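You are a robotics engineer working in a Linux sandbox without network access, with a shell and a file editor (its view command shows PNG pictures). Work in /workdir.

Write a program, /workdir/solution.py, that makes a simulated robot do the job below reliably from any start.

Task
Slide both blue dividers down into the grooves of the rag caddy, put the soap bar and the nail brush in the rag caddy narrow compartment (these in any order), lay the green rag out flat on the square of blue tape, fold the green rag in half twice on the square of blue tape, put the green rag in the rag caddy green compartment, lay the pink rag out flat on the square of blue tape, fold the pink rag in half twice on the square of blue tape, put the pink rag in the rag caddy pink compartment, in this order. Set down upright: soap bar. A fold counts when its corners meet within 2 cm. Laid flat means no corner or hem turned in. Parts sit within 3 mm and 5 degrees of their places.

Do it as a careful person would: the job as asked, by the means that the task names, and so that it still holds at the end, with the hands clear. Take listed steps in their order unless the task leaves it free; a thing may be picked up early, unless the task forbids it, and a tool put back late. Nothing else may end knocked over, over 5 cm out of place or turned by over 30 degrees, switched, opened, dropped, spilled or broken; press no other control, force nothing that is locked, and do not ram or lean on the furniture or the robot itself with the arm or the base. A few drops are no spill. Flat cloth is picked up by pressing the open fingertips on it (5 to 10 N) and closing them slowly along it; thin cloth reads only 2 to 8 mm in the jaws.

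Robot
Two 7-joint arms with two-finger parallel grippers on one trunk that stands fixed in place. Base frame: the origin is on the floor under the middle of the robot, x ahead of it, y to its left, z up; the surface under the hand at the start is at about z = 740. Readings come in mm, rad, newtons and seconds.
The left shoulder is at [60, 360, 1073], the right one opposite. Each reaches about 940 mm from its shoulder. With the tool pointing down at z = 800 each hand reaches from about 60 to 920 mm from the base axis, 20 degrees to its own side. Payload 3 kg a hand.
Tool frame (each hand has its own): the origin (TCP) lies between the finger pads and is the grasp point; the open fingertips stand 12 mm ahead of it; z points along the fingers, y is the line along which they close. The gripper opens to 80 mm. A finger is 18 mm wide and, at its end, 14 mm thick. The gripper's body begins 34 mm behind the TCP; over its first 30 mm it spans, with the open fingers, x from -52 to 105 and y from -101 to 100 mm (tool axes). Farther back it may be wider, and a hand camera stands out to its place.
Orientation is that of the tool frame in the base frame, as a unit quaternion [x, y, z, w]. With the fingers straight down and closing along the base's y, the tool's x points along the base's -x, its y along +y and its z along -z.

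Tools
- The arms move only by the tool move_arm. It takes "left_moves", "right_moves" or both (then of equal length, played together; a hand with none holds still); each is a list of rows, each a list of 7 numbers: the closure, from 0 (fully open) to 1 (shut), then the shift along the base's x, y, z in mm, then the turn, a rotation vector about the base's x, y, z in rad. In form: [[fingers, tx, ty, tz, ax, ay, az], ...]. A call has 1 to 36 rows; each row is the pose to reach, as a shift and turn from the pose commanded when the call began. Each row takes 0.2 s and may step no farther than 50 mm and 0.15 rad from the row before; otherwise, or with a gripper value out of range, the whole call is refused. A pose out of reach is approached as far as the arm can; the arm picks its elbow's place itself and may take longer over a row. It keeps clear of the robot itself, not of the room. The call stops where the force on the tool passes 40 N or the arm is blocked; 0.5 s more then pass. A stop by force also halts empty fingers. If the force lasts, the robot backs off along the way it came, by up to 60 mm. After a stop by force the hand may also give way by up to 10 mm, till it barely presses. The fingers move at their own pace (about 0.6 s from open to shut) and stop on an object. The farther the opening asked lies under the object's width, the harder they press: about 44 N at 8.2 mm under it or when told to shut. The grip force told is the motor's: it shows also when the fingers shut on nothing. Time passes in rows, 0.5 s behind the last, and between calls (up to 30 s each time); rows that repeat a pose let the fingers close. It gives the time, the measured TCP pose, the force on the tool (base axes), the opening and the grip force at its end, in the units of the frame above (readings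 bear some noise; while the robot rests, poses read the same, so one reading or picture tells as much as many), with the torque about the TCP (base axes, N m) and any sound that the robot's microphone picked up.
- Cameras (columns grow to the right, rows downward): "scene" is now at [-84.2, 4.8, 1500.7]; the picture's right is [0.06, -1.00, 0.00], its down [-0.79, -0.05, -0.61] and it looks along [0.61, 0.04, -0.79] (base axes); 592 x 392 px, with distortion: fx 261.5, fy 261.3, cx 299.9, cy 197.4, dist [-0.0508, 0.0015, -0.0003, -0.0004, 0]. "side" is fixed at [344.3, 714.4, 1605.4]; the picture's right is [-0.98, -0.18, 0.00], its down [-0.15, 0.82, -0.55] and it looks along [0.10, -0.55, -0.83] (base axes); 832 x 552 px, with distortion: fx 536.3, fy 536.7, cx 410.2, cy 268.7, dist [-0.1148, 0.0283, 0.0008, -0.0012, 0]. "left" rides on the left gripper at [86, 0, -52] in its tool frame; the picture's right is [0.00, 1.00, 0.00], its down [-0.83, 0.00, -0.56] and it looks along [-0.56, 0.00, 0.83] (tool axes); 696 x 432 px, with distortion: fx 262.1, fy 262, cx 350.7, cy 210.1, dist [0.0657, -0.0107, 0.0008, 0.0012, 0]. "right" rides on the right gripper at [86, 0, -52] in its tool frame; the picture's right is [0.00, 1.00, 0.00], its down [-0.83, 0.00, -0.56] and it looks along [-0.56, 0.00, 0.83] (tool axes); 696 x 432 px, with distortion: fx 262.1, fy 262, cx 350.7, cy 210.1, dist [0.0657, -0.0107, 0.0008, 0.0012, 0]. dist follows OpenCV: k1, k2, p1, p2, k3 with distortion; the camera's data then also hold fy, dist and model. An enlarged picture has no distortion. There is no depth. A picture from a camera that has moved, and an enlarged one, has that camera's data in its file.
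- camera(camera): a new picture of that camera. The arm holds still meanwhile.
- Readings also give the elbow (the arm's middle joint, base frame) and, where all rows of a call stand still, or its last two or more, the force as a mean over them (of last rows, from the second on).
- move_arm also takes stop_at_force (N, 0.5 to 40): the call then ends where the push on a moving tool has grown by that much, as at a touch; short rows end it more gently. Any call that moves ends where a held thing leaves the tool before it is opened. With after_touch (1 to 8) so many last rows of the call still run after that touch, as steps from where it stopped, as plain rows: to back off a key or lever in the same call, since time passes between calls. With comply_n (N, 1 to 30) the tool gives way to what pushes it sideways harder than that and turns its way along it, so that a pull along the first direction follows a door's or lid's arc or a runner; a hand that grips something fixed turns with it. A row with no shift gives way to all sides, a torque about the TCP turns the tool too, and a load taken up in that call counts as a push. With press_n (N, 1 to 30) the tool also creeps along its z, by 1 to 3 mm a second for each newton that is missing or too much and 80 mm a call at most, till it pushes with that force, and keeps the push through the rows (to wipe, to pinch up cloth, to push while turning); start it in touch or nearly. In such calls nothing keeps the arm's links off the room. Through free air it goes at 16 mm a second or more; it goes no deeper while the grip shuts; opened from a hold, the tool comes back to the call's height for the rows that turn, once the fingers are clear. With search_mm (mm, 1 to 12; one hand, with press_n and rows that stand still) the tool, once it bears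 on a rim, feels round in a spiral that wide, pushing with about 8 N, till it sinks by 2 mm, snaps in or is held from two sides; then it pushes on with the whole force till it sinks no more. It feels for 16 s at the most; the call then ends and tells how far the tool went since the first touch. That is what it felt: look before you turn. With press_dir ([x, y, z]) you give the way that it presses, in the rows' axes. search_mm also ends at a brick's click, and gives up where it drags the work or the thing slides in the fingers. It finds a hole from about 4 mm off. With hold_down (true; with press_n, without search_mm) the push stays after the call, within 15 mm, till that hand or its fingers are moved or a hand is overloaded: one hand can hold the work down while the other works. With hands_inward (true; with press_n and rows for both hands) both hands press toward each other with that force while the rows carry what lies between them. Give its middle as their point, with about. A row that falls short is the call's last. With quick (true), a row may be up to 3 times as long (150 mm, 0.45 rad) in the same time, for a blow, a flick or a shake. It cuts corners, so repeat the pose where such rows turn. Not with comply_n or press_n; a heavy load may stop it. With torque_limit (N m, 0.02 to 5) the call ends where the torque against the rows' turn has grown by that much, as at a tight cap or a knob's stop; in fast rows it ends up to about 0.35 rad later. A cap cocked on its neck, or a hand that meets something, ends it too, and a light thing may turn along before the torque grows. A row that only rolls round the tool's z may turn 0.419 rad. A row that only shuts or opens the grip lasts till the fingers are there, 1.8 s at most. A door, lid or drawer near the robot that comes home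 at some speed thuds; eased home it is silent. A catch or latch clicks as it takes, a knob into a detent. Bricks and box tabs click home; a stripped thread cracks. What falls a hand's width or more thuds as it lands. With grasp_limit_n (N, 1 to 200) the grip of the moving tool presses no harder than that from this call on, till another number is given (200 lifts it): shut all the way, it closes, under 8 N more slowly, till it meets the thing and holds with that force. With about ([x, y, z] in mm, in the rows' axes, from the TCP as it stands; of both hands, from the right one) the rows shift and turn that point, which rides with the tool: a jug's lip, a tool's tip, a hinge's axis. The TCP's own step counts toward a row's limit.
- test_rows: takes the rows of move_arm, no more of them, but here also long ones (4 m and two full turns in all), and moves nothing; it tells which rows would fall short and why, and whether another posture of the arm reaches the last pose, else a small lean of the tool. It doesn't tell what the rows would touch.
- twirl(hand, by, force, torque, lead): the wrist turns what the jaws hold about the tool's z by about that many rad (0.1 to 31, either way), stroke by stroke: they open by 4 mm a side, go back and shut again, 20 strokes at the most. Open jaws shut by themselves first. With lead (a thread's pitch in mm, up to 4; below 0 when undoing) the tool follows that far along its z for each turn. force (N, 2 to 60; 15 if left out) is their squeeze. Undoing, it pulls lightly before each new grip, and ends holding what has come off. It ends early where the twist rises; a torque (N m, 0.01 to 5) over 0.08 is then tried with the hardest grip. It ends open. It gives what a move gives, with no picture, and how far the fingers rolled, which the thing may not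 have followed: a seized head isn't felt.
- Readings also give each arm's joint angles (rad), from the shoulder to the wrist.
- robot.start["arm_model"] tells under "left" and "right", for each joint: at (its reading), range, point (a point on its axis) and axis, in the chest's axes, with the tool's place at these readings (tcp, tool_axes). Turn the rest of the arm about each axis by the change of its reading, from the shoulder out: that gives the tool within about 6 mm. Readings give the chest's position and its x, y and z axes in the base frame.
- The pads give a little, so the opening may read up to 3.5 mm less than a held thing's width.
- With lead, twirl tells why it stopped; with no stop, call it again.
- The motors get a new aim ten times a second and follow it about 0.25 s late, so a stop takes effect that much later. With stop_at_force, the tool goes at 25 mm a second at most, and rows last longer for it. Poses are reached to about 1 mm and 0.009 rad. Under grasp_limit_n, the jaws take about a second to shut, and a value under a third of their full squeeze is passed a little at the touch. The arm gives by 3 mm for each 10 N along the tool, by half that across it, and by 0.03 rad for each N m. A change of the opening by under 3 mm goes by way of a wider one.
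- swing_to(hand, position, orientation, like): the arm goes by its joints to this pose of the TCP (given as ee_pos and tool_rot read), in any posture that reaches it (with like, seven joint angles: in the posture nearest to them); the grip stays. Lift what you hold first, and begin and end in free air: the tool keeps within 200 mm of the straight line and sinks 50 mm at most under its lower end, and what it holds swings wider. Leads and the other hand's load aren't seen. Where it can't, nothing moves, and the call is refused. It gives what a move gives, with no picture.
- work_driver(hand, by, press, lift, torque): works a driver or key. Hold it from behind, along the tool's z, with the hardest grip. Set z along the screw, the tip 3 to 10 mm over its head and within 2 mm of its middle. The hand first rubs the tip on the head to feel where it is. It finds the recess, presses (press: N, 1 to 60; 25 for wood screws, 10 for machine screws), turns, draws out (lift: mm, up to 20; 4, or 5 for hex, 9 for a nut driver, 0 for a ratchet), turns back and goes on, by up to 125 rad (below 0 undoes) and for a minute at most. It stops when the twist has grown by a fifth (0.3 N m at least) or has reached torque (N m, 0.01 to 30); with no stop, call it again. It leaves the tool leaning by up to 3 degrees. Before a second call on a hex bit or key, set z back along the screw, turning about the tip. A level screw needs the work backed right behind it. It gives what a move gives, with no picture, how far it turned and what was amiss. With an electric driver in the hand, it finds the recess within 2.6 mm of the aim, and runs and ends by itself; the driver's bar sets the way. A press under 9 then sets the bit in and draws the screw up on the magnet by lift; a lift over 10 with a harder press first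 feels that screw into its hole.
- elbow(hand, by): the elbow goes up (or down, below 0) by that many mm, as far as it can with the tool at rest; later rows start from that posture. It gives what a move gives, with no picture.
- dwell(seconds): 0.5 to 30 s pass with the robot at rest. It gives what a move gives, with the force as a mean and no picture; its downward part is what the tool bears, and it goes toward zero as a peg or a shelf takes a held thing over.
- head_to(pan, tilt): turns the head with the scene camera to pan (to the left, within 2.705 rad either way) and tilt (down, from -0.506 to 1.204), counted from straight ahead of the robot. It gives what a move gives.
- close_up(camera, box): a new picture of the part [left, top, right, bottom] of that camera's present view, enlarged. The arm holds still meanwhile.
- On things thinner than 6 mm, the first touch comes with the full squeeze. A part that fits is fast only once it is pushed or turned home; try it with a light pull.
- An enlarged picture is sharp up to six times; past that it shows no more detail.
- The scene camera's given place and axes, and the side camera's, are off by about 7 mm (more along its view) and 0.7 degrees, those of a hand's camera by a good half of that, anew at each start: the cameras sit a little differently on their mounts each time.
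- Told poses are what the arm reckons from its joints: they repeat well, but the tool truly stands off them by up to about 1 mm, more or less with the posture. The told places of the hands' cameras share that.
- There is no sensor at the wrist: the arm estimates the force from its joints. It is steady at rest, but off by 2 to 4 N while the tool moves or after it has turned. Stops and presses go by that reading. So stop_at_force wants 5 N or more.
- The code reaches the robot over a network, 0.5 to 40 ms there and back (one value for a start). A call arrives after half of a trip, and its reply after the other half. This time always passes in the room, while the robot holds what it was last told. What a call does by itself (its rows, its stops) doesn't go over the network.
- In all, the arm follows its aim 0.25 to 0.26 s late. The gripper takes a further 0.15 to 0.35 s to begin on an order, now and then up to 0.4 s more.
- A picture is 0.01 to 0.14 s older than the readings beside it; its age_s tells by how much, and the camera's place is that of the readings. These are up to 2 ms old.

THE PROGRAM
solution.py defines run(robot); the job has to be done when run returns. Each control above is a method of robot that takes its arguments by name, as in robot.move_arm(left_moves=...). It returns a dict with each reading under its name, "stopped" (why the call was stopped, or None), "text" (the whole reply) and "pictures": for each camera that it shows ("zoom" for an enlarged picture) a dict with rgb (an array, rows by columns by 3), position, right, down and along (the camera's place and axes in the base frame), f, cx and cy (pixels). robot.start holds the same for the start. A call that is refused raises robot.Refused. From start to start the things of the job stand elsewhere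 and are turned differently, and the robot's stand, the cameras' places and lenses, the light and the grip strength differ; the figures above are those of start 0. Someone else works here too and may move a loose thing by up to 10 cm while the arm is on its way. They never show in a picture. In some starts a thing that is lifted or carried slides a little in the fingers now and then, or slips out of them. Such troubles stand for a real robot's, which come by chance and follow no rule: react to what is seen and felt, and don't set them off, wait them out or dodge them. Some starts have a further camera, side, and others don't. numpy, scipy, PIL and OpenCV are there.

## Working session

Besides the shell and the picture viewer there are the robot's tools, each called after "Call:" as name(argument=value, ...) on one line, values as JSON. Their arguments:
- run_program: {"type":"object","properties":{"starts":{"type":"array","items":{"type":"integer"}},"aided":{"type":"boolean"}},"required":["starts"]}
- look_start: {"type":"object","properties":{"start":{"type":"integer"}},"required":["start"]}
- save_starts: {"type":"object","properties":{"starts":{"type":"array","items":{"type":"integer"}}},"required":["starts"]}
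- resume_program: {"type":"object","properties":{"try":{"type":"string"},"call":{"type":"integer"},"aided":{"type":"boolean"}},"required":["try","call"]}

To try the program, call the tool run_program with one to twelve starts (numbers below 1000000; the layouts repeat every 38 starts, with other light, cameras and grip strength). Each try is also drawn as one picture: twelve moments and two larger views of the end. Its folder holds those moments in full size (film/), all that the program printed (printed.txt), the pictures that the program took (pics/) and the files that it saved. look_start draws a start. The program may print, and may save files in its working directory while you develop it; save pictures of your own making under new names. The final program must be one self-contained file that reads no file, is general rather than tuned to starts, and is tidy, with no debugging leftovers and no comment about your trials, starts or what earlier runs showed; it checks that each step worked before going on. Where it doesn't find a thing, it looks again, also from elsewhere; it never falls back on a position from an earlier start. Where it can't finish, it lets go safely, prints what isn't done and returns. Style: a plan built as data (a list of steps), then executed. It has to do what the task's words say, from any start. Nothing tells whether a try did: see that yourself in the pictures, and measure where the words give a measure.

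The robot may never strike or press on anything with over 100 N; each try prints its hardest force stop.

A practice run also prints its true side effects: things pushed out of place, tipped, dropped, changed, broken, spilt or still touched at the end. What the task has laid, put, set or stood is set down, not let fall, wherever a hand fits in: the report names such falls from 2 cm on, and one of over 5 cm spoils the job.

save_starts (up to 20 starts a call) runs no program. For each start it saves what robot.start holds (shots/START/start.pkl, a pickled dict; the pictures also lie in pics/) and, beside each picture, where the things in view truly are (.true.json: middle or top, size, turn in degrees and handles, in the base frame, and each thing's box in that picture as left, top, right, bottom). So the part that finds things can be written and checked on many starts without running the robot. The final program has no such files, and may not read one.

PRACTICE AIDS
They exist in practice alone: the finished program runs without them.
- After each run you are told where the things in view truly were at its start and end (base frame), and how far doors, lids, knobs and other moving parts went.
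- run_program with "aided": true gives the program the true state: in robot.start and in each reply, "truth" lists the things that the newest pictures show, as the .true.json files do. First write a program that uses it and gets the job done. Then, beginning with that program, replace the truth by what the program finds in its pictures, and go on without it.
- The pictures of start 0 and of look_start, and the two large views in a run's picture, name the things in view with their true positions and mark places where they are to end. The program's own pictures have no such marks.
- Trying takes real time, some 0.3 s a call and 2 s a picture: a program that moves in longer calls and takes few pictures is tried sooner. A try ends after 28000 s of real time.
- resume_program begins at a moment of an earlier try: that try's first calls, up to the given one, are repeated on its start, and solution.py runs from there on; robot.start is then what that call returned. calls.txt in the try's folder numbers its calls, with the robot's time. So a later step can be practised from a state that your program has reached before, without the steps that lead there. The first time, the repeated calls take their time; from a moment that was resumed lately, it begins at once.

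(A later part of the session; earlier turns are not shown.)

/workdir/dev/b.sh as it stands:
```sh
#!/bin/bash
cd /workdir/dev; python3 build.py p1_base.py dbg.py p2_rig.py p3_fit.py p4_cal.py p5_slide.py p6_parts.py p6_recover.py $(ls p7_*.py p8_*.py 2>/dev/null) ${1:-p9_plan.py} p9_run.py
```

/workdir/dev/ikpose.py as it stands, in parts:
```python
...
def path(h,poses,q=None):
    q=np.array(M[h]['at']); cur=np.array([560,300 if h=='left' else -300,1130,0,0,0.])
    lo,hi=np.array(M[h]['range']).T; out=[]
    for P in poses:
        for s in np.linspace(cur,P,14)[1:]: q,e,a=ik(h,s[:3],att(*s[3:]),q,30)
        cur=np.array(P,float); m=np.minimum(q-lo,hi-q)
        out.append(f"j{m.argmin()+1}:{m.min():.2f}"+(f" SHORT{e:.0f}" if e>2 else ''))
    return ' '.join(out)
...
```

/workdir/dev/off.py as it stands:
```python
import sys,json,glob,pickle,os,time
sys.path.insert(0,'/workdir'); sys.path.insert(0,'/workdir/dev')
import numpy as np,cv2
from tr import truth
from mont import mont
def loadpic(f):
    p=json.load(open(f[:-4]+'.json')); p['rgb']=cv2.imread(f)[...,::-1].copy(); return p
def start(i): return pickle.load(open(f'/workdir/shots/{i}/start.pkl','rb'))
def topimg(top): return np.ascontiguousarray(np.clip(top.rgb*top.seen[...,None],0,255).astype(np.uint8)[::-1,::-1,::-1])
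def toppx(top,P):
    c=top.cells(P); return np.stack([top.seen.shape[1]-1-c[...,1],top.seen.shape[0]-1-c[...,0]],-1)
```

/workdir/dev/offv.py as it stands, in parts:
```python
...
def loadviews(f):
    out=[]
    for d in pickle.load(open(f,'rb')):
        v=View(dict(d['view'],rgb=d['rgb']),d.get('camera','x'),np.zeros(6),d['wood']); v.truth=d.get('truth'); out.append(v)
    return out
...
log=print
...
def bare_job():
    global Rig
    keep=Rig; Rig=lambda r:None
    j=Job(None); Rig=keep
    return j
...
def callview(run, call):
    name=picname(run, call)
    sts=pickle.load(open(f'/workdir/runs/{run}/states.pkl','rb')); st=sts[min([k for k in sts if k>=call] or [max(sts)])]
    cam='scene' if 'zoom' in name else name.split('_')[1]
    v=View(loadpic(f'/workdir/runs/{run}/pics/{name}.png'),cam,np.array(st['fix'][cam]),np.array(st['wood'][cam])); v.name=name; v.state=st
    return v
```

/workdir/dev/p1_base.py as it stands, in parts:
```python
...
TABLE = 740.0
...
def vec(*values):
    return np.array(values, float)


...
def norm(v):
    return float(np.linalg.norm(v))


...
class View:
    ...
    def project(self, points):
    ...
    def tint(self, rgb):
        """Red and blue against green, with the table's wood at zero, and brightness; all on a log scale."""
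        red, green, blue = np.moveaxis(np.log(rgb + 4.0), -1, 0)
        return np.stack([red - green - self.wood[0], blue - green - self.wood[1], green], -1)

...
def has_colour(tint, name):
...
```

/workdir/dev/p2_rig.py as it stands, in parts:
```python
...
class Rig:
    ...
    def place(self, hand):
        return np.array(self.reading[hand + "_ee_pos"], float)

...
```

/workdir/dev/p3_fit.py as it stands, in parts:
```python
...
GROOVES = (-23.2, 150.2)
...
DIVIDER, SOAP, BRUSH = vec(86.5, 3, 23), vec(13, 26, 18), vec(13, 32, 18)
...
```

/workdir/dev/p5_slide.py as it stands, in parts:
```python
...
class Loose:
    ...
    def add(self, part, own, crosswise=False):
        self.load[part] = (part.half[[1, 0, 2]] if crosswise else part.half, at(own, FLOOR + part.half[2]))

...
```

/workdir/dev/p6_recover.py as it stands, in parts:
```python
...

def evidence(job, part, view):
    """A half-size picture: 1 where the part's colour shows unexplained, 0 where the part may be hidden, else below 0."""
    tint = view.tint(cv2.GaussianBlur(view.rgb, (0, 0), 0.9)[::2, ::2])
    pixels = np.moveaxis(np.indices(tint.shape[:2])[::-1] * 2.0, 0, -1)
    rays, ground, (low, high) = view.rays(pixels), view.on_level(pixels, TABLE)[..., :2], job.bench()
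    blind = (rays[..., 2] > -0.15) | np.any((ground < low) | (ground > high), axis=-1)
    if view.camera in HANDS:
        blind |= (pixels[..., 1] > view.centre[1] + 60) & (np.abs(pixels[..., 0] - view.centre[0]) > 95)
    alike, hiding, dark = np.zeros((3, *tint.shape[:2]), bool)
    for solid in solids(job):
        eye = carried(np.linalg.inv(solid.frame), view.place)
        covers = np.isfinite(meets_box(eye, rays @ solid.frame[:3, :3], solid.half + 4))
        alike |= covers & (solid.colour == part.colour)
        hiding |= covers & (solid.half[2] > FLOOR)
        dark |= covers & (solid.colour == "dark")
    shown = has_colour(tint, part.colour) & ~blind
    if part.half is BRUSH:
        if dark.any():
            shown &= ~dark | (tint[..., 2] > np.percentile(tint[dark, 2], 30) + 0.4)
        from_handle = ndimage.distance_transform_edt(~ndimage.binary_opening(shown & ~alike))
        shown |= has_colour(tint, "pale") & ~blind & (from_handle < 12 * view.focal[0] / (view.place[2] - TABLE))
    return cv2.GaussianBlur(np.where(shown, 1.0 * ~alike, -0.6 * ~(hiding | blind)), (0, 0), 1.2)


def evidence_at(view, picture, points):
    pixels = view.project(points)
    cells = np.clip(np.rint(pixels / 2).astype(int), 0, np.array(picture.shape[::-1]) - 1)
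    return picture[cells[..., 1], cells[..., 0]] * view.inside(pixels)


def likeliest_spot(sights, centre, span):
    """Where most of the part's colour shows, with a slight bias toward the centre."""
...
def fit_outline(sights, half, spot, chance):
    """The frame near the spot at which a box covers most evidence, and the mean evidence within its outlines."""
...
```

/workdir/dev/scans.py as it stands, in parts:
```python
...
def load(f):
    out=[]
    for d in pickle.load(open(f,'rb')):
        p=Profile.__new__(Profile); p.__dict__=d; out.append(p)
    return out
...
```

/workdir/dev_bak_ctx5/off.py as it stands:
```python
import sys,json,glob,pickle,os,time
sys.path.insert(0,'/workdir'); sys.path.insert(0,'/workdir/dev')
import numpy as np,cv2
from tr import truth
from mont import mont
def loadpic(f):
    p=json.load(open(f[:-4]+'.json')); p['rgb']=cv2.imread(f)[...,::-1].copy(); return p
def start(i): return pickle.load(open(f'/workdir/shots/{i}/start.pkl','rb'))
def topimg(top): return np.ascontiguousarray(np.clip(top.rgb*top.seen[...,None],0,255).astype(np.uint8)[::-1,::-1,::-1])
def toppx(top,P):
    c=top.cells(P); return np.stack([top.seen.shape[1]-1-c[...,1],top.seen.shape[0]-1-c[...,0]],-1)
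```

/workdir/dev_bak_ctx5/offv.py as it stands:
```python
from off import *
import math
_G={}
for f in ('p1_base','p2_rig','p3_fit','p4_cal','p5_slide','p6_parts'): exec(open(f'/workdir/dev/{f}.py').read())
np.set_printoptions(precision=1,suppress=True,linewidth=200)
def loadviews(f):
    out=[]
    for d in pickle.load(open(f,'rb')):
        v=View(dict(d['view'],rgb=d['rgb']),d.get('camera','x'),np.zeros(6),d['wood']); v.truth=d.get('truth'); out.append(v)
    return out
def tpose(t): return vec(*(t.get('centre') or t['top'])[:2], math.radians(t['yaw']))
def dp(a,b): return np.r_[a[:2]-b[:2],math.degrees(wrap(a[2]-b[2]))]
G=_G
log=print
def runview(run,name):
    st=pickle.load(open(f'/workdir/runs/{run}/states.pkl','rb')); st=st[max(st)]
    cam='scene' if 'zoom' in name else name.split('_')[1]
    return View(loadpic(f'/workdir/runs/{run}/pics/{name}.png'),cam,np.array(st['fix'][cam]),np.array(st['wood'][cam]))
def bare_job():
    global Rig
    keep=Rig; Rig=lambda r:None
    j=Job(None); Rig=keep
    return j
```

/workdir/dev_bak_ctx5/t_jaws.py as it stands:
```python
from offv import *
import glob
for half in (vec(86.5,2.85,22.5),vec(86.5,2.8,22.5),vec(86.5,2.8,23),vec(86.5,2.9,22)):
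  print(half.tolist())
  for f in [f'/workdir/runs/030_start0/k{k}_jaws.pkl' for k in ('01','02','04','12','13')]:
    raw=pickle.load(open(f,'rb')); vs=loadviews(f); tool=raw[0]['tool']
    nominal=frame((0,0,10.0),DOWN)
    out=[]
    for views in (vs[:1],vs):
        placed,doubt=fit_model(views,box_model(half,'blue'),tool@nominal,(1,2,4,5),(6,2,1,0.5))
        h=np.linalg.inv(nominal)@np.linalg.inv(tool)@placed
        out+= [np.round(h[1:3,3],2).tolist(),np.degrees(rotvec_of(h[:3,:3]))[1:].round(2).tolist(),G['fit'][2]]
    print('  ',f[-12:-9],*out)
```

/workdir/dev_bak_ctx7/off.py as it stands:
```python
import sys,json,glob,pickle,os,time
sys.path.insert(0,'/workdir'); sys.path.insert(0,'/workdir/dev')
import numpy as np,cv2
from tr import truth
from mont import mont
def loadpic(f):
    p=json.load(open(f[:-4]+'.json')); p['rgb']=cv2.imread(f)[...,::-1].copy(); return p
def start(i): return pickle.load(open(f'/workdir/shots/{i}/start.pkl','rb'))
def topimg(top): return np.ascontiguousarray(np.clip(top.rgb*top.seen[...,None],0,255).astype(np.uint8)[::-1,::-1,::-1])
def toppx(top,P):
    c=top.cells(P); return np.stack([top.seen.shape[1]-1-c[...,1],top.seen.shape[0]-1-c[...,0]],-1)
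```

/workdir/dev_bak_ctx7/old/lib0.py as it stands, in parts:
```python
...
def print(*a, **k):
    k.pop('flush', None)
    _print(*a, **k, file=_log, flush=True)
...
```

View /tmp/m.png

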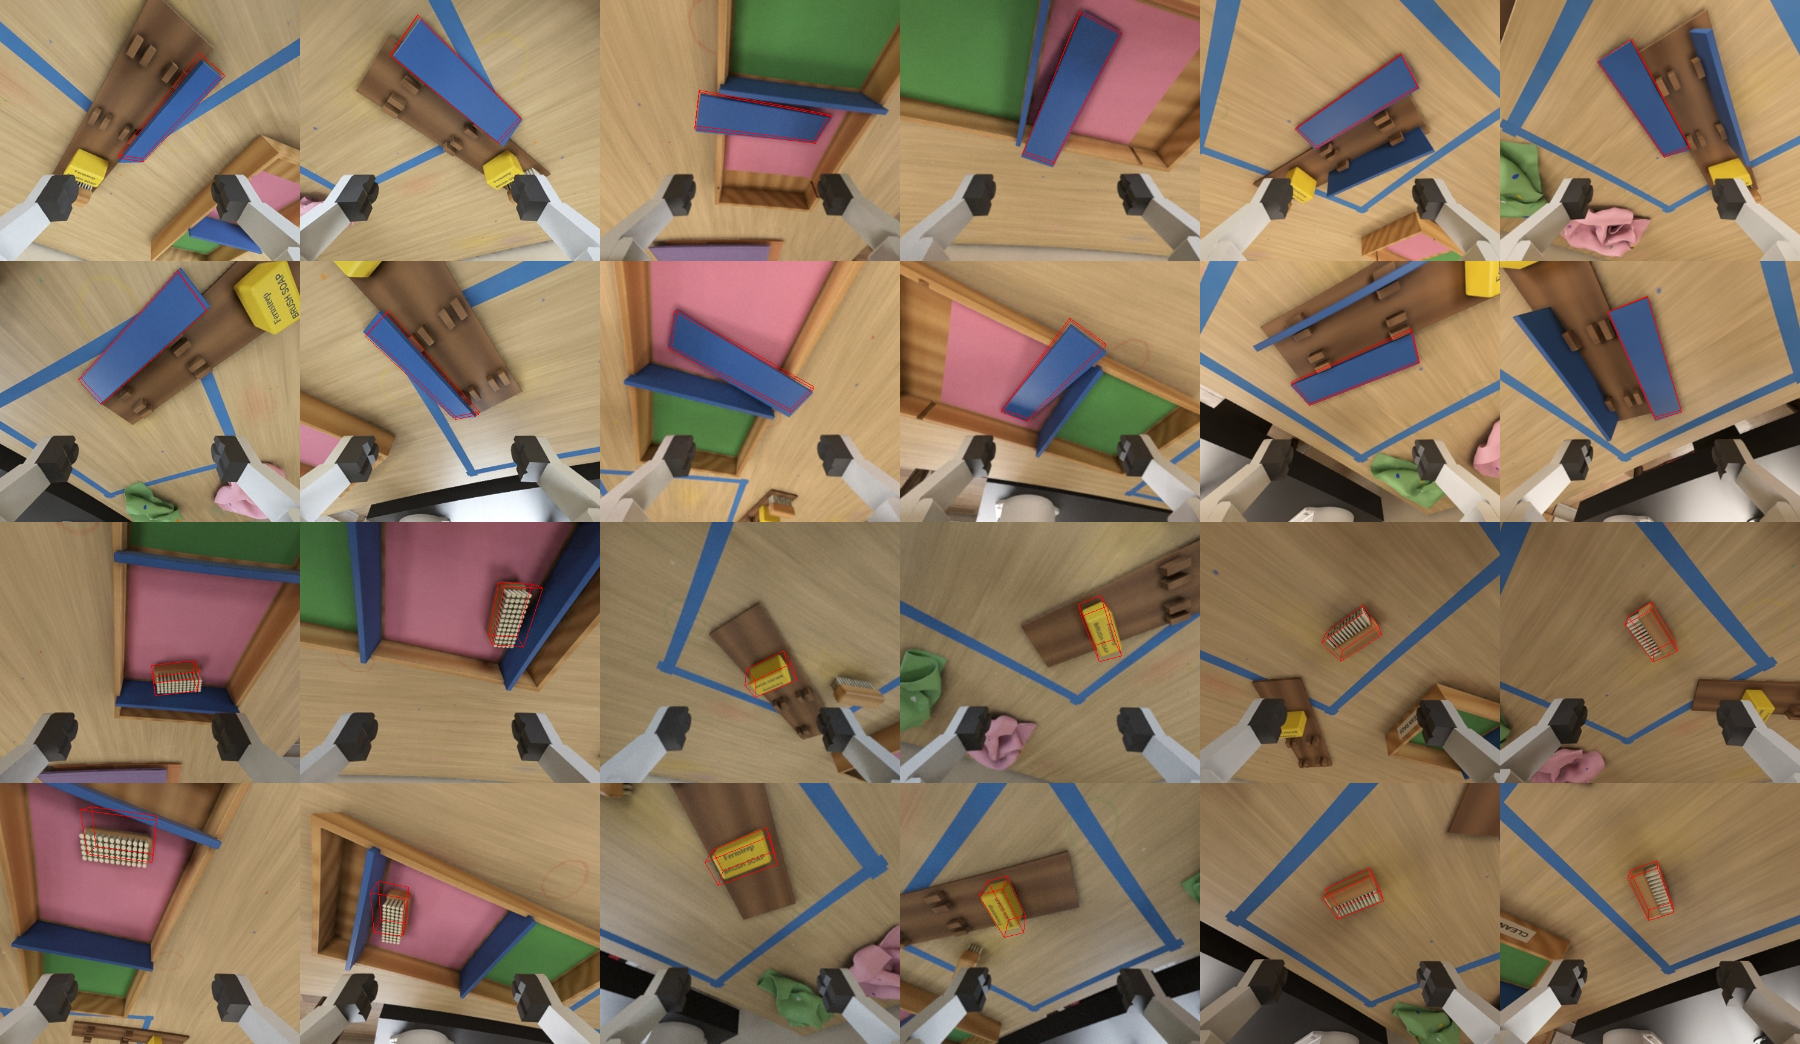

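```bash
cd /workdir/dev; cat > t_found.py <<'EOF'
from offv import *
import re,sys
def setup(f):
    D=pickle.load(open(f,'rb')); d=D[0]
    j=bare_job(); j.square=d['square']; j.caddy.pose=d['caddy']; j.board.pose=d['board']
    for p in j.dividers+[j.brush]: j.board.load.pop(p)
    for p,g in zip(j.dividers,GROOVES): j.caddy.add(p,(0,g))
    return d,j,loadviews(f)
def cases():
    for f in sorted(glob.glob('/workdir/runs/04[12]_start*/k*_found.pkl')):
        d=pickle.load(open(f,'rb'))[0]
        if d['part']=='nail brush': yield f
if __name__=='__main__':
    ims=[]
    for f in cases():
        d,j,views=setup(f); t=d['truth'].get(d['part']); xy=np.mean([v.place[:2] for v in views],0)
        far=norm(xy-t['centre'][:2])
        if far>260 or ('start7' in f and int(f.split('/k')[1][:2])>12): continue
        sights=[(v,evidence(j,j.brush,v)) for v in views]
        placed,strength=fit_outline(sights,BRUSH,likeliest_spot(sights,xy,150),j.chance)
        print(f[14:30],round(strength,2),'err',placed[:3,3]-t['centre'],'from view',round(far),'up',placed[2,:3].round(2).tolist(),t['tilt'])
        if far<150 and len(ims)<12 and ('042' in f):
            row=[]
            for v,e in sights[::2]:
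                c=np.clip(v.project(vec(*t['centre'])).astype(int)//2*2,60,v.size.astype(int)-61)//2*2
                row+=[v.rgb[c[1]-60:c[1]+60,c[0]-60:c[0]+60,::-1].astype(np.uint8),cv2.resize(np.dstack([np.clip(e[c[1]//2-30:c[1]//2+30,c[0]//2-30:c[0]//2+30]*150+100,0,255)]*3).astype(np.uint8),(120,120))]
            ims.append(np.vstack(row))
    cv2.imwrite('/tmp/m.png',np.hstack(ims))
EOF
python3 t_found.py; python3 - <<'EOF'
import sys; sys.path.insert(0,'/workdir/dev')
from offv import *
ims=[]
for run,c in (('042_start18',196),('042_start18',207),('042_start16',None)):
    if c is None:
        import re; c=int(re.search(r' c(\d+)',[l for l in open(f'/workdir/runs/{run}/log.txt') if 'in jaws' in l][0]).group(1))
    ims.append(callview(run,c).rgb[:,150:-150,::-1].astype(np.uint8))
a=cv2.imread('/tmp/m.png'); b=np.hstack(ims); w=max(a.shape[1],b.shape[1]); pad=lambda x:np.pad(x,((0,0),(0,w-x.shape[1]),(0,0)))
cv2.imwrite('/tmp/m.png',np.vstack([pad(a),pad(b)]))
EOF
grep -h "in jaws" ../runs/042_start*/log.txt | grep -v "slipped False" | wc -l; grep -c "slipped True" ../runs/042_start*/log.txt;  grep -m3 "in jaws" ../runs/042_start18/log.txt | cut -c1-220
```

```text
041_start0/k06_f 0.0 err [-202.   210.6    3.1] from view 235 up [-0.07, -0.05, 1.0] 97
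041_start10/k06_ 0.0 err [ 126.2 -259.9   31.9] from view 258 up [-0.03, 0.81, -0.59] 90
041_start12/k04_ 0.36 err [-1.8 -0.3 -2.8] from view 68 up [0.16, 0.06, 0.99] 0
041_start12/k06_ 0.39 err [ 0.6 -1.7 -5.2] from view 9 up [0.03, -0.02, 1.0] 0
041_start12/k08_ 0.7 err [ 0.5 -1.   1.2] from view 7 up [0.06, 0.01, 1.0] 0
041_start15/k04_ 0.6 err [ 8.6  2.1 -3.9] from view 28 up [-0.58, 0.01, 0.81] 0
041_start15/k06_ 0.7 err [ 0.4 -0.2  0.5] from view 8 up [1.0, -0.0, -0.02] 90
041_start15/k08_ 0.43 err [-0.8 -1.7 -4.7] from view 7 up [1.0, -0.0, 0.0] 180
041_start15/k10_ 0.42 err [-0.9 -2.  -4.7] from view 8 up [1.0, -0.0, -0.01] 180
041_start15/k12_ 0.39 err [-0.6  0.4  0.6] from view 83 up [0.01, -0.01, 1.0] 180
041_start15/k14_ 0.52 err [-0.9  1.3  0.4] from view 9 up [-0.0, 0.0, 1.0] 180
042_start13/k06_ 0.57 err [ 0.4 -1.7 -3.8] from view 52 up [-0.1, -0.02, 0.99] 0
042_start13/k08_ 0.63 err [0.8 0.4 0.3] from view 8 up [-0.01, -0.0, 1.0] 0
042_start16/k04_ 0.44 err [1.  2.2 0.6] from view 127 up [0.02, -0.01, 1.0] 180
042_start16/k06_ 0.52 err [0.6 1.8 0.6] from view 8 up [0.0, -0.01, 1.0] 180
042_start5/k12_f 0.22 err [ 1.3  9.2 -8.1] from view 62 up [1.0, -0.02, -0.01] 180
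042_start5/k14_f 0.29 err [-122.6 -158.3   -9.7] from view 150 up [1.0, 0.01, 0.08] 180
042_start5/k16_f 0.3 err [-126.9 -188.8  -10.1] from view 149 up [1.0, 0.0, 0.04] 180
042_start7/k04_f 0.53 err [-2.7  4.6  0.5] from view 29 up [1.0, -0.02, -0.03] 180
042_start7/k06_f 0.72 err [2.  1.  0.2] from view 6 up [1.0, 0.0, -0.01] 90
042_start7/k08_f 0.58 err [ 2.5 -1.1 -2.6] from view 9 up [0.99, -0.03, -0.11] 0
042_start7/k10_f 0.59 err [ 2.9 -0.1 -3.7] from view 6 up [1.0, 0.01, -0.02] 0
042_start7/k12_f 0.7 err [-0.   0.3  0.8] from view 3 up [1.0, 0.0, -0.05] 90
042_start9/k04_f 0.05 err [ 1.1 -4.8 16.8] from view 182 up [0.2, 0.98, 0.02] 0
16
../runs/042_start0/log.txt:0
../runs/042_start10/log.txt:0
../runs/042_start13/log.txt:0
../runs/042_start15/log.txt:0
../runs/042_start16/log.txt:0
../runs/042_start17/log.txt:0
../runs/042_start18/log.txt:15
../runs/042_start19/log.txt:0
../runs/042_start3/log.txt:0
../runs/042_start5/log.txt:0
../runs/042_start7/log.txt:0
../runs/042_start9/log.txt:1
247s c126 in jaws slipped True sunk 21.2 doubt 0.58 4.25 support 42 86 [-21.7  -3.7  28.2] [-0.2 -2.1  0.6] divider (126, 132, 0.44) [571.4 366.5 822.5] tilt 1.9 err [  7.4  -5.5 -18.5] true tilt 180
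267s c135 in jaws slipped True sunk 22.0 doubt 0.65 3.46 support 36 93 [-12.4  -4.4  30.8] [ 0.1 -0.5  0.2] divider (126, 137, 0.47) [560.6 368.7 820.3] tilt 0.7 err [  4.6  -5.3 -20.7] true tilt 180
286s c144 in jaws slipped True sunk 19.3 doubt 0.59 3.74 support 43 85 [-16.3  -3.5  26.1] [-0.5 -1.8  0.6] divider (128, 136, 0.44) [564.4 368.6 824.3] tilt 1.9 err [  5.4  -4.4 -16.7] true tilt 180
```

View /tmp/m.png

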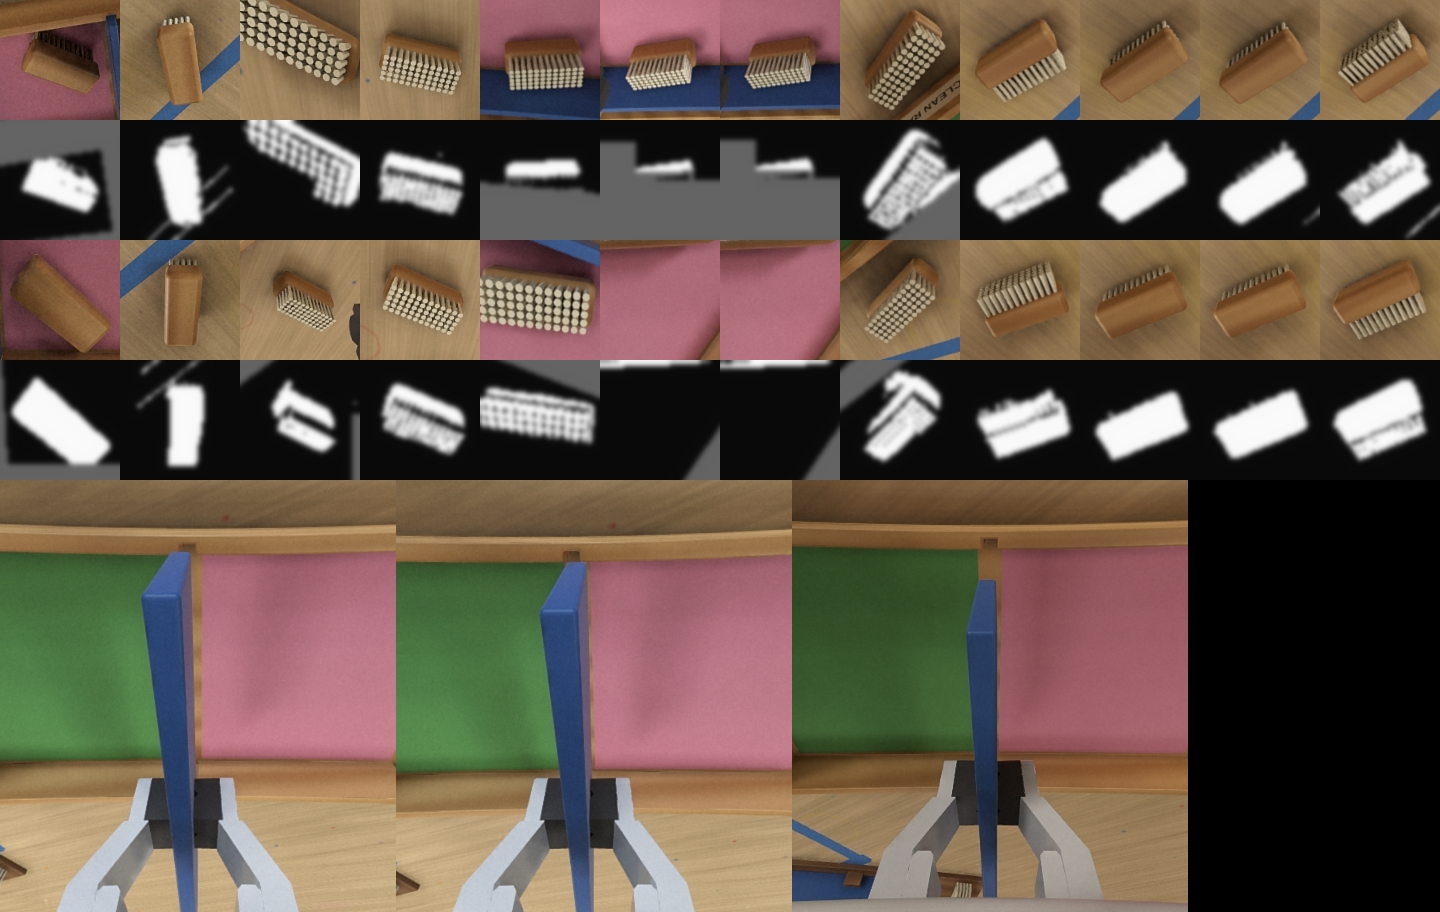

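```bash
cd /workdir/dev; cat > t_j2.py <<'EOF'
from offv import *
import re
np.set_printoptions(precision=2)
for n in (0,3,5,7,9,10,13,15,16,17,18,19):
    run=f'042_start{n}'
    L=[l for l in open(f'/workdir/runs/{run}/log.txt') if 'in jaws' in l]
    for l in L[1:2]+L[-1:]:
        c=int(re.search(r' c(\d+)',l).group(1)); v=callview(run,c)
        t=v.tint(cv2.GaussianBlur(v.rgb,(0,0),0.7))[200]
        b=np.nonzero(has_colour(t,'blue')[280:420])[0]+280
        if not len(b): continue
        f=lambda k:'(%.2f %.2f)'%tuple(t[k,:2])
        print(n,'L',*[f(b[0]+k) for k in (-9,-5,-3,2,5)],'| R',*[f(b[-1]+k) for k in (-5,-2,3,5,9,14)], re.search(r'support \S+ \S+ \[[^\]]*\]',l).group(0))
EOF
python3 t_j2.py; grep "slipped True" ../runs/042_start9/log.txt | cut -c1-230; cat t_jaws.py | head -30
```

```text
0 L (0.31 0.43) (0.30 0.44) (0.27 0.44) (-0.58 0.78) (-0.60 0.77) | R (-0.56 0.75) (-0.57 0.73) (0.06 0.01) (0.13 -0.16) (-0.01 -0.19) (-0.58 -0.27) support 86 95 [-16.1  -0.5   9.4]
0 L (0.31 0.43) (0.30 0.44) (0.27 0.44) (-0.58 0.78) (-0.60 0.77) | R (-0.56 0.75) (-0.57 0.73) (0.06 0.01) (0.13 -0.16) (-0.01 -0.19) (-0.58 -0.27) support 86 95 [-16.1  -0.5   9.4]
3 L (-0.61 -0.27) (-0.60 -0.26) (-0.45 -0.17) (-0.52 0.74) (-0.54 0.75) | R (-0.59 0.76) (-0.48 0.74) (0.27 0.44) (0.30 0.45) (0.31 0.45) (0.30 0.44) support 66 73 [-18.3   0.4   9.7]
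3 L (0.39 0.39) (0.26 0.13) (0.15 0.01) (-0.49 0.73) (-0.53 0.74) | R (-0.56 0.74) (-0.51 0.71) (0.07 0.04) (0.11 -0.05) (0.11 -0.04) (0.11 -0.05) support 85 90 [-16.7   0.1   9. ]
5 L (-0.59 -0.29) (-0.60 -0.27) (-0.55 -0.12) (-0.52 0.73) (-0.52 0.73) | R (-0.51 0.74) (-0.40 0.72) (0.07 0.31) (0.14 -0.02) (0.17 -0.15) (0.30 0.39) support 83 73 [-16.8   0.1   9.2]
5 L (0.36 0.42) (0.36 0.42) (0.30 0.42) (-0.50 0.78) (-0.56 0.79) | R (-0.53 0.75) (-0.43 0.69) (-0.00 0.21) (0.07 -0.01) (0.08 -0.09) (0.08 -0.10) support 67 88 [-14.9   0.3   9.3]
7 L (-0.59 -0.30) (-0.58 -0.28) (-0.54 -0.14) (-0.43 0.71) (-0.47 0.76) | R (-0.49 0.75) (-0.46 0.76) (0.32 0.44) (0.38 0.42) (0.37 0.43) (0.37 0.43) support 74 85 [-14.4   0.6  10. ]
7 L (0.41 0.41) (0.41 0.41) (0.35 0.44) (-0.45 0.72) (-0.50 0.73) | R (-0.53 0.78) (-0.51 0.78) (0.09 0.09) (0.12 0.02) (0.12 0.04) (0.12 0.03) support 77 86 [-15.2   0.5  10.2]
9 L (-0.61 -0.28) (-0.62 -0.29) (-0.60 -0.10) (-0.61 0.76) (-0.62 0.76) | R (-0.58 0.78) (-0.51 0.73) (0.24 0.42) (0.30 0.42) (0.31 0.42) (0.30 0.42) support 66 73 [-15.2  -0.1  10.1]
9 L (0.37 0.39) (0.35 0.40) (0.30 0.45) (-0.53 0.78) (-0.65 0.74) | R (-0.65 0.77) (-0.52 0.73) (0.06 0.04) (0.08 -0.06) (0.08 -0.06) (0.08 -0.07) support 61 67 [-16.9   0.1  10.1]
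10 L (-0.44 -0.26) (0.08 -0.10) (0.07 0.03) (-0.53 0.77) (-0.61 0.77) | R (-0.60 0.80) (-0.53 0.79) (0.23 0.48) (0.30 0.43) (0.32 0.42) (0.31 0.42) support 90 97 [-16.    0.7   9.3]
10 L (-0.44 -0.26) (0.08 -0.10) (0.07 0.03) (-0.53 0.77) (-0.61 0.77) | R (-0.60 0.80) (-0.53 0.79) (0.23 0.48) (0.30 0.43) (0.32 0.42) (0.31 0.42) support 90 97 [-16.    0.7   9.3]
13 L (0.32 0.41) (0.13 -0.09) (0.10 -0.06) (-0.51 0.80) (-0.58 0.79) | R (-0.62 0.78) (-0.60 0.75) (-0.57 -0.11) (-0.62 -0.26) (-0.61 -0.24) (-0.63 -0.27) support 86 84 [-14.6  -0.2  10.5]
13 L (0.14 -0.14) (0.18 -0.15) (0.15 -0.05) (-0.56 0.79) (-0.66 0.80) | R (-0.62 0.78) (-0.52 0.71) (0.31 0.45) (0.35 0.45) (0.33 0.44) (0.33 0.44) support 70 84 [-16.6  -0.4  10. ]
15 L (0.39 0.38) (0.37 0.38) (0.31 0.42) (-0.43 0.72) (-0.47 0.73) | R (-0.53 0.75) (-0.55 0.78) (0.10 0.03) (0.05 -0.08) (-0.54 -0.30) (-0.56 -0.30) support 68 75 [-16.4   1.   10. ]
15 L (0.20 -0.26) (0.24 -0.25) (0.19 -0.08) (-0.46 0.71) (-0.52 0.72) | R (-0.55 0.81) (-0.58 0.79) (0.15 0.02) (0.27 0.18) (0.37 0.42) (0.36 0.38) support 65 76 [-15.6   0.9   9.5]
16 L (-0.59 -0.28) (-0.60 -0.29) (-0.60 -0.23) (-0.57 0.76) (-0.56 0.77) | R (-0.53 0.77) (-0.47 0.73) (0.11 0.01) (0.21 0.18) (0.33 0.42) (0.34 0.41) support 89 97 [-17.8   0.8  10.2]
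16 L (0.36 0.42) (0.35 0.43) (0.30 0.45) (-0.55 0.78) (-0.57 0.76) | R (-0.53 0.76) (-0.48 0.73) (0.12 -0.06) (0.14 -0.13) (0.14 -0.12) (0.15 -0.11) support 91 99 [-18.1   0.7   9.6]
18 L (-0.58 -0.26) (-0.58 -0.25) (-0.54 -0.11) (-0.57 0.76) (-0.58 0.78) | R (-0.57 0.78) (-0.43 0.74) (0.02 0.53) (0.04 0.53) (0.10 0.09) (0.13 -0.16) support 36 93 [-12.4  -4.4  30.8]
18 L (-0.58 -0.27) (-0.59 -0.26) (-0.54 -0.08) (-0.55 0.77) (-0.60 0.78) | R (-0.55 0.77) (-0.43 0.73) (0.01 0.53) (0.04 0.52) (0.08 0.09) (0.13 -0.09) support 40 85 [-20.1  -4.   29.2]
19 L (0.30 0.44) (0.31 0.44) (0.27 0.46) (-0.52 0.82) (-0.59 0.81) | R (-0.56 0.80) (-0.53 0.77) (-0.51 -0.06) (-0.60 -0.23) (-0.59 -0.25) (-0.60 -0.25) support 97 100 [-15.   -0.4  10. ]
19 L (0.08 -0.05) (0.09 -0.05) (0.07 0.00) (-0.52 0.80) (-0.58 0.81) | R (-0.55 0.79) (-0.48 0.75) (0.25 0.45) (0.33 0.44) (0.34 0.43) (0.36 0.44) support 87 93 [-16.9   0.   10.6]
184s c110 in jaws slipped True sunk 3.9 doubt 0.78 8.98 support 49 62 [-39.   -0.5  10.6] [0.1 2.7 0. ] divider (84, 86, 0.33) [682.5 177.6 841.4] tilt 2.7 err [-0.5 -0.4 -0.6] true tilt 0
from offv import *
def toolof(s, v):
    st=pickle.load(open(f'/workdir/shots/{s}/start.pkl','rb'))
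    T0=frame(st['left_ee_pos'],Rotation.from_quat(st['left_tool_rot']).as_matrix())
    v0=View(st['pictures']['left'],'left',np.zeros(6))
    cam=np.linalg.inv(T0)@frame(v0.told_place,v0.told_axes.T)
    return frame(v.told_place,v.told_axes.T)@np.linalg.inv(cam)
if __name__=='__main__':
  ims=[]
  for s,c in ((14,113),(6,64),(5,64),(12,135),(0,52),(15,52)):
    v=callview(f'041_start{s}',c); tool=toolof(s,v)
    within=np.linalg.inv(frame((-16,0,10),DOWN))
    model=box_model(DIVIDER-(0,0.15,0.5),'blue')
    sg=sight(v,model,tool@within,3)
    m=misses(v,sg,tool@within)
    im=cv2.resize(v.rgb[...,::-1].astype(np.uint8),None,fx=3,fy=3,interpolation=cv2.INTER_CUBIC)
    for p in v.project(carried(tool@within,model(carried(np.linalg.inv(tool@within),v.place))[0][0][:,0])): cv2.circle(im,tuple(np.rint(p*3+1).astype(int).tolist()),1,(0,0,255),-1)
    for p in sg[:,3:5]: cv2.circle(im,tuple(np.rint(p*3+1).astype(int).tolist()),1,(0,255,255),-1)
    ims.append(im[150:900,930:1190])
  cv2.imwrite('/tmp/a.png',np.hstack(ims))
```

```bash
cd /workdir/dev; python3 - <<'EOF'
s=open('p6_recover.py').read()
s=s.replace('''        alike |= covers & (solid.colour == part.colour)
''','''        alike |= covers & (solid.colour == part.colour or (solid.colour, part.colour) == ("yellow", "tan"))
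''')
a=s.index('    shown = has_colour(tint, part.colour) & ~blind'); b=s.index('def evidence_at')
s=s[:a]+'''    coloured = has_colour(tint, part.colour)
    shown = coloured & ~alike & ~blind
    if part.half is BRUSH:
        if dark.any():
            shown &= ~dark | (tint[..., 2] > np.percentile(tint[dark, 2], 30) + 0.4)
        shown |= bristles(view, ndimage.binary_opening(shown)) & ~blind
    return cv2.GaussianBlur(np.where(shown, 1.0, -0.6 * ~(hiding | blind | coloured & alike)), (0, 0), 1.2)


'''+s[b:]
s=s.replace('''def evidence(job, part, view):''','''def bristles(view, handle):
    """Where a half-size picture shows pale tufts with dark gaps between them, or either of these near the brush's handle."""
    tint = view.tint(cv2.GaussianBlur(view.rgb, (0, 0), 0.6))
    gaps = ndimage.black_tophat(tint[..., 2], 7) > 0.3
    pale = has_colour(tint, "pale")
    tufts = (ndimage.uniform_filter(1.0 * gaps, 9) > 0.12) & (ndimage.uniform_filter(1.0 * pale, 9) > 0.25)
    near = ndimage.distance_transform_edt(~handle) < 12 * view.focal[0] / (view.place[2] - TABLE)
    return ndimage.binary_closing(tufts[::2, ::2] | near & (pale | ndimage.binary_dilation(gaps))[::2, ::2])


def evidence(job, part, view):''')
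open('p6_recover.py','w').write(s)
EOF
python3 t_found.py
```

```text
041_start0/k06_f 0.03 err [-250.8  186.3    3. ] from view 235 up [-0.07, 0.05, 1.0] 97
041_start10/k06_ 0.0 err [359.2 132.5  61.2] from view 258 up [-0.58, 0.81, 0.05] 90
041_start12/k04_ 0.44 err [-1.4  0.8 -4.2] from view 68 up [0.17, 0.0, 0.99] 0
041_start12/k06_ 0.51 err [ 1.6 -1.4 -5.4] from view 9 up [0.01, 0.0, 1.0] 0
041_start12/k08_ 0.79 err [ 0.8 -0.3  0.4] from view 7 up [-0.05, -0.0, 1.0] 0
041_start15/k04_ 0.62 err [ 7.8  1.7 -8.9] from view 28 up [1.0, -0.03, 0.09] 0
041_start15/k06_ 0.85 err [ 0.4 -0.   0.3] from view 8 up [1.0, 0.0, -0.01] 90
041_start15/k08_ 0.66 err [-1.5 -1.8 -3.9] from view 7 up [1.0, -0.01, 0.05] 180
041_start15/k10_ 0.67 err [-1.4 -1.3 -3.5] from view 8 up [1.0, 0.01, -0.06] 180
041_start15/k12_ 0.73 err [-0.6  1.2  0.1] from view 83 up [-0.0, 0.0, 1.0] 180
041_start15/k14_ 0.77 err [-0.4  0.6  0.4] from view 9 up [-0.0, -0.01, 1.0] 180
042_start13/k06_ 0.69 err [-0.8 -0.2 -4.1] from view 52 up [-0.1, -0.0, 0.99] 0
042_start13/k08_ 0.7 err [ 0.1 -0.4  1.2] from view 8 up [0.02, -0.02, 1.0] 0
042_start16/k04_ 0.78 err [0.7 2.9 0.7] from view 127 up [0.03, -0.01, 1.0] 180
042_start16/k06_ 0.78 err [1.1 1.9 0.4] from view 8 up [0.01, -0.01, 1.0] 180
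042_start5/k12_f 0.68 err [-3.2  4.6 -5.1] from view 62 up [0.96, 0.06, 0.28] 180
042_start5/k14_f 0.33 err [ 0.1  6.1 -2.8] from view 150 up [-0.43, -0.03, 0.9] 180
042_start5/k16_f 0.34 err [ 0.8  5.7 -2.3] from view 149 up [-0.24, 0.0, 0.97] 180
042_start7/k04_f 0.68 err [-3.2  3.6  0.4] from view 29 up [1.0, 0.03, -0.04] 180
042_start7/k06_f 0.82 err [1.6 0.1 0.5] from view 6 up [1.0, 0.01, -0.0] 90
042_start7/k08_f 0.77 err [ 0.6 -0.   0.2] from view 9 up [0.0, 0.0, 1.0] 0
042_start7/k10_f 0.67 err [ 0.8 -0.1 -2.5] from view 6 up [1.0, 0.03, 0.09] 0
042_start7/k12_f 0.82 err [0.3 1.4 0.4] from view 3 up [1.0, -0.0, 0.03] 90
042_start9/k04_f 0.05 err [-1.7 -3.1 16.7] from view 182 up [-0.38, 0.92, 0.02] 0
```

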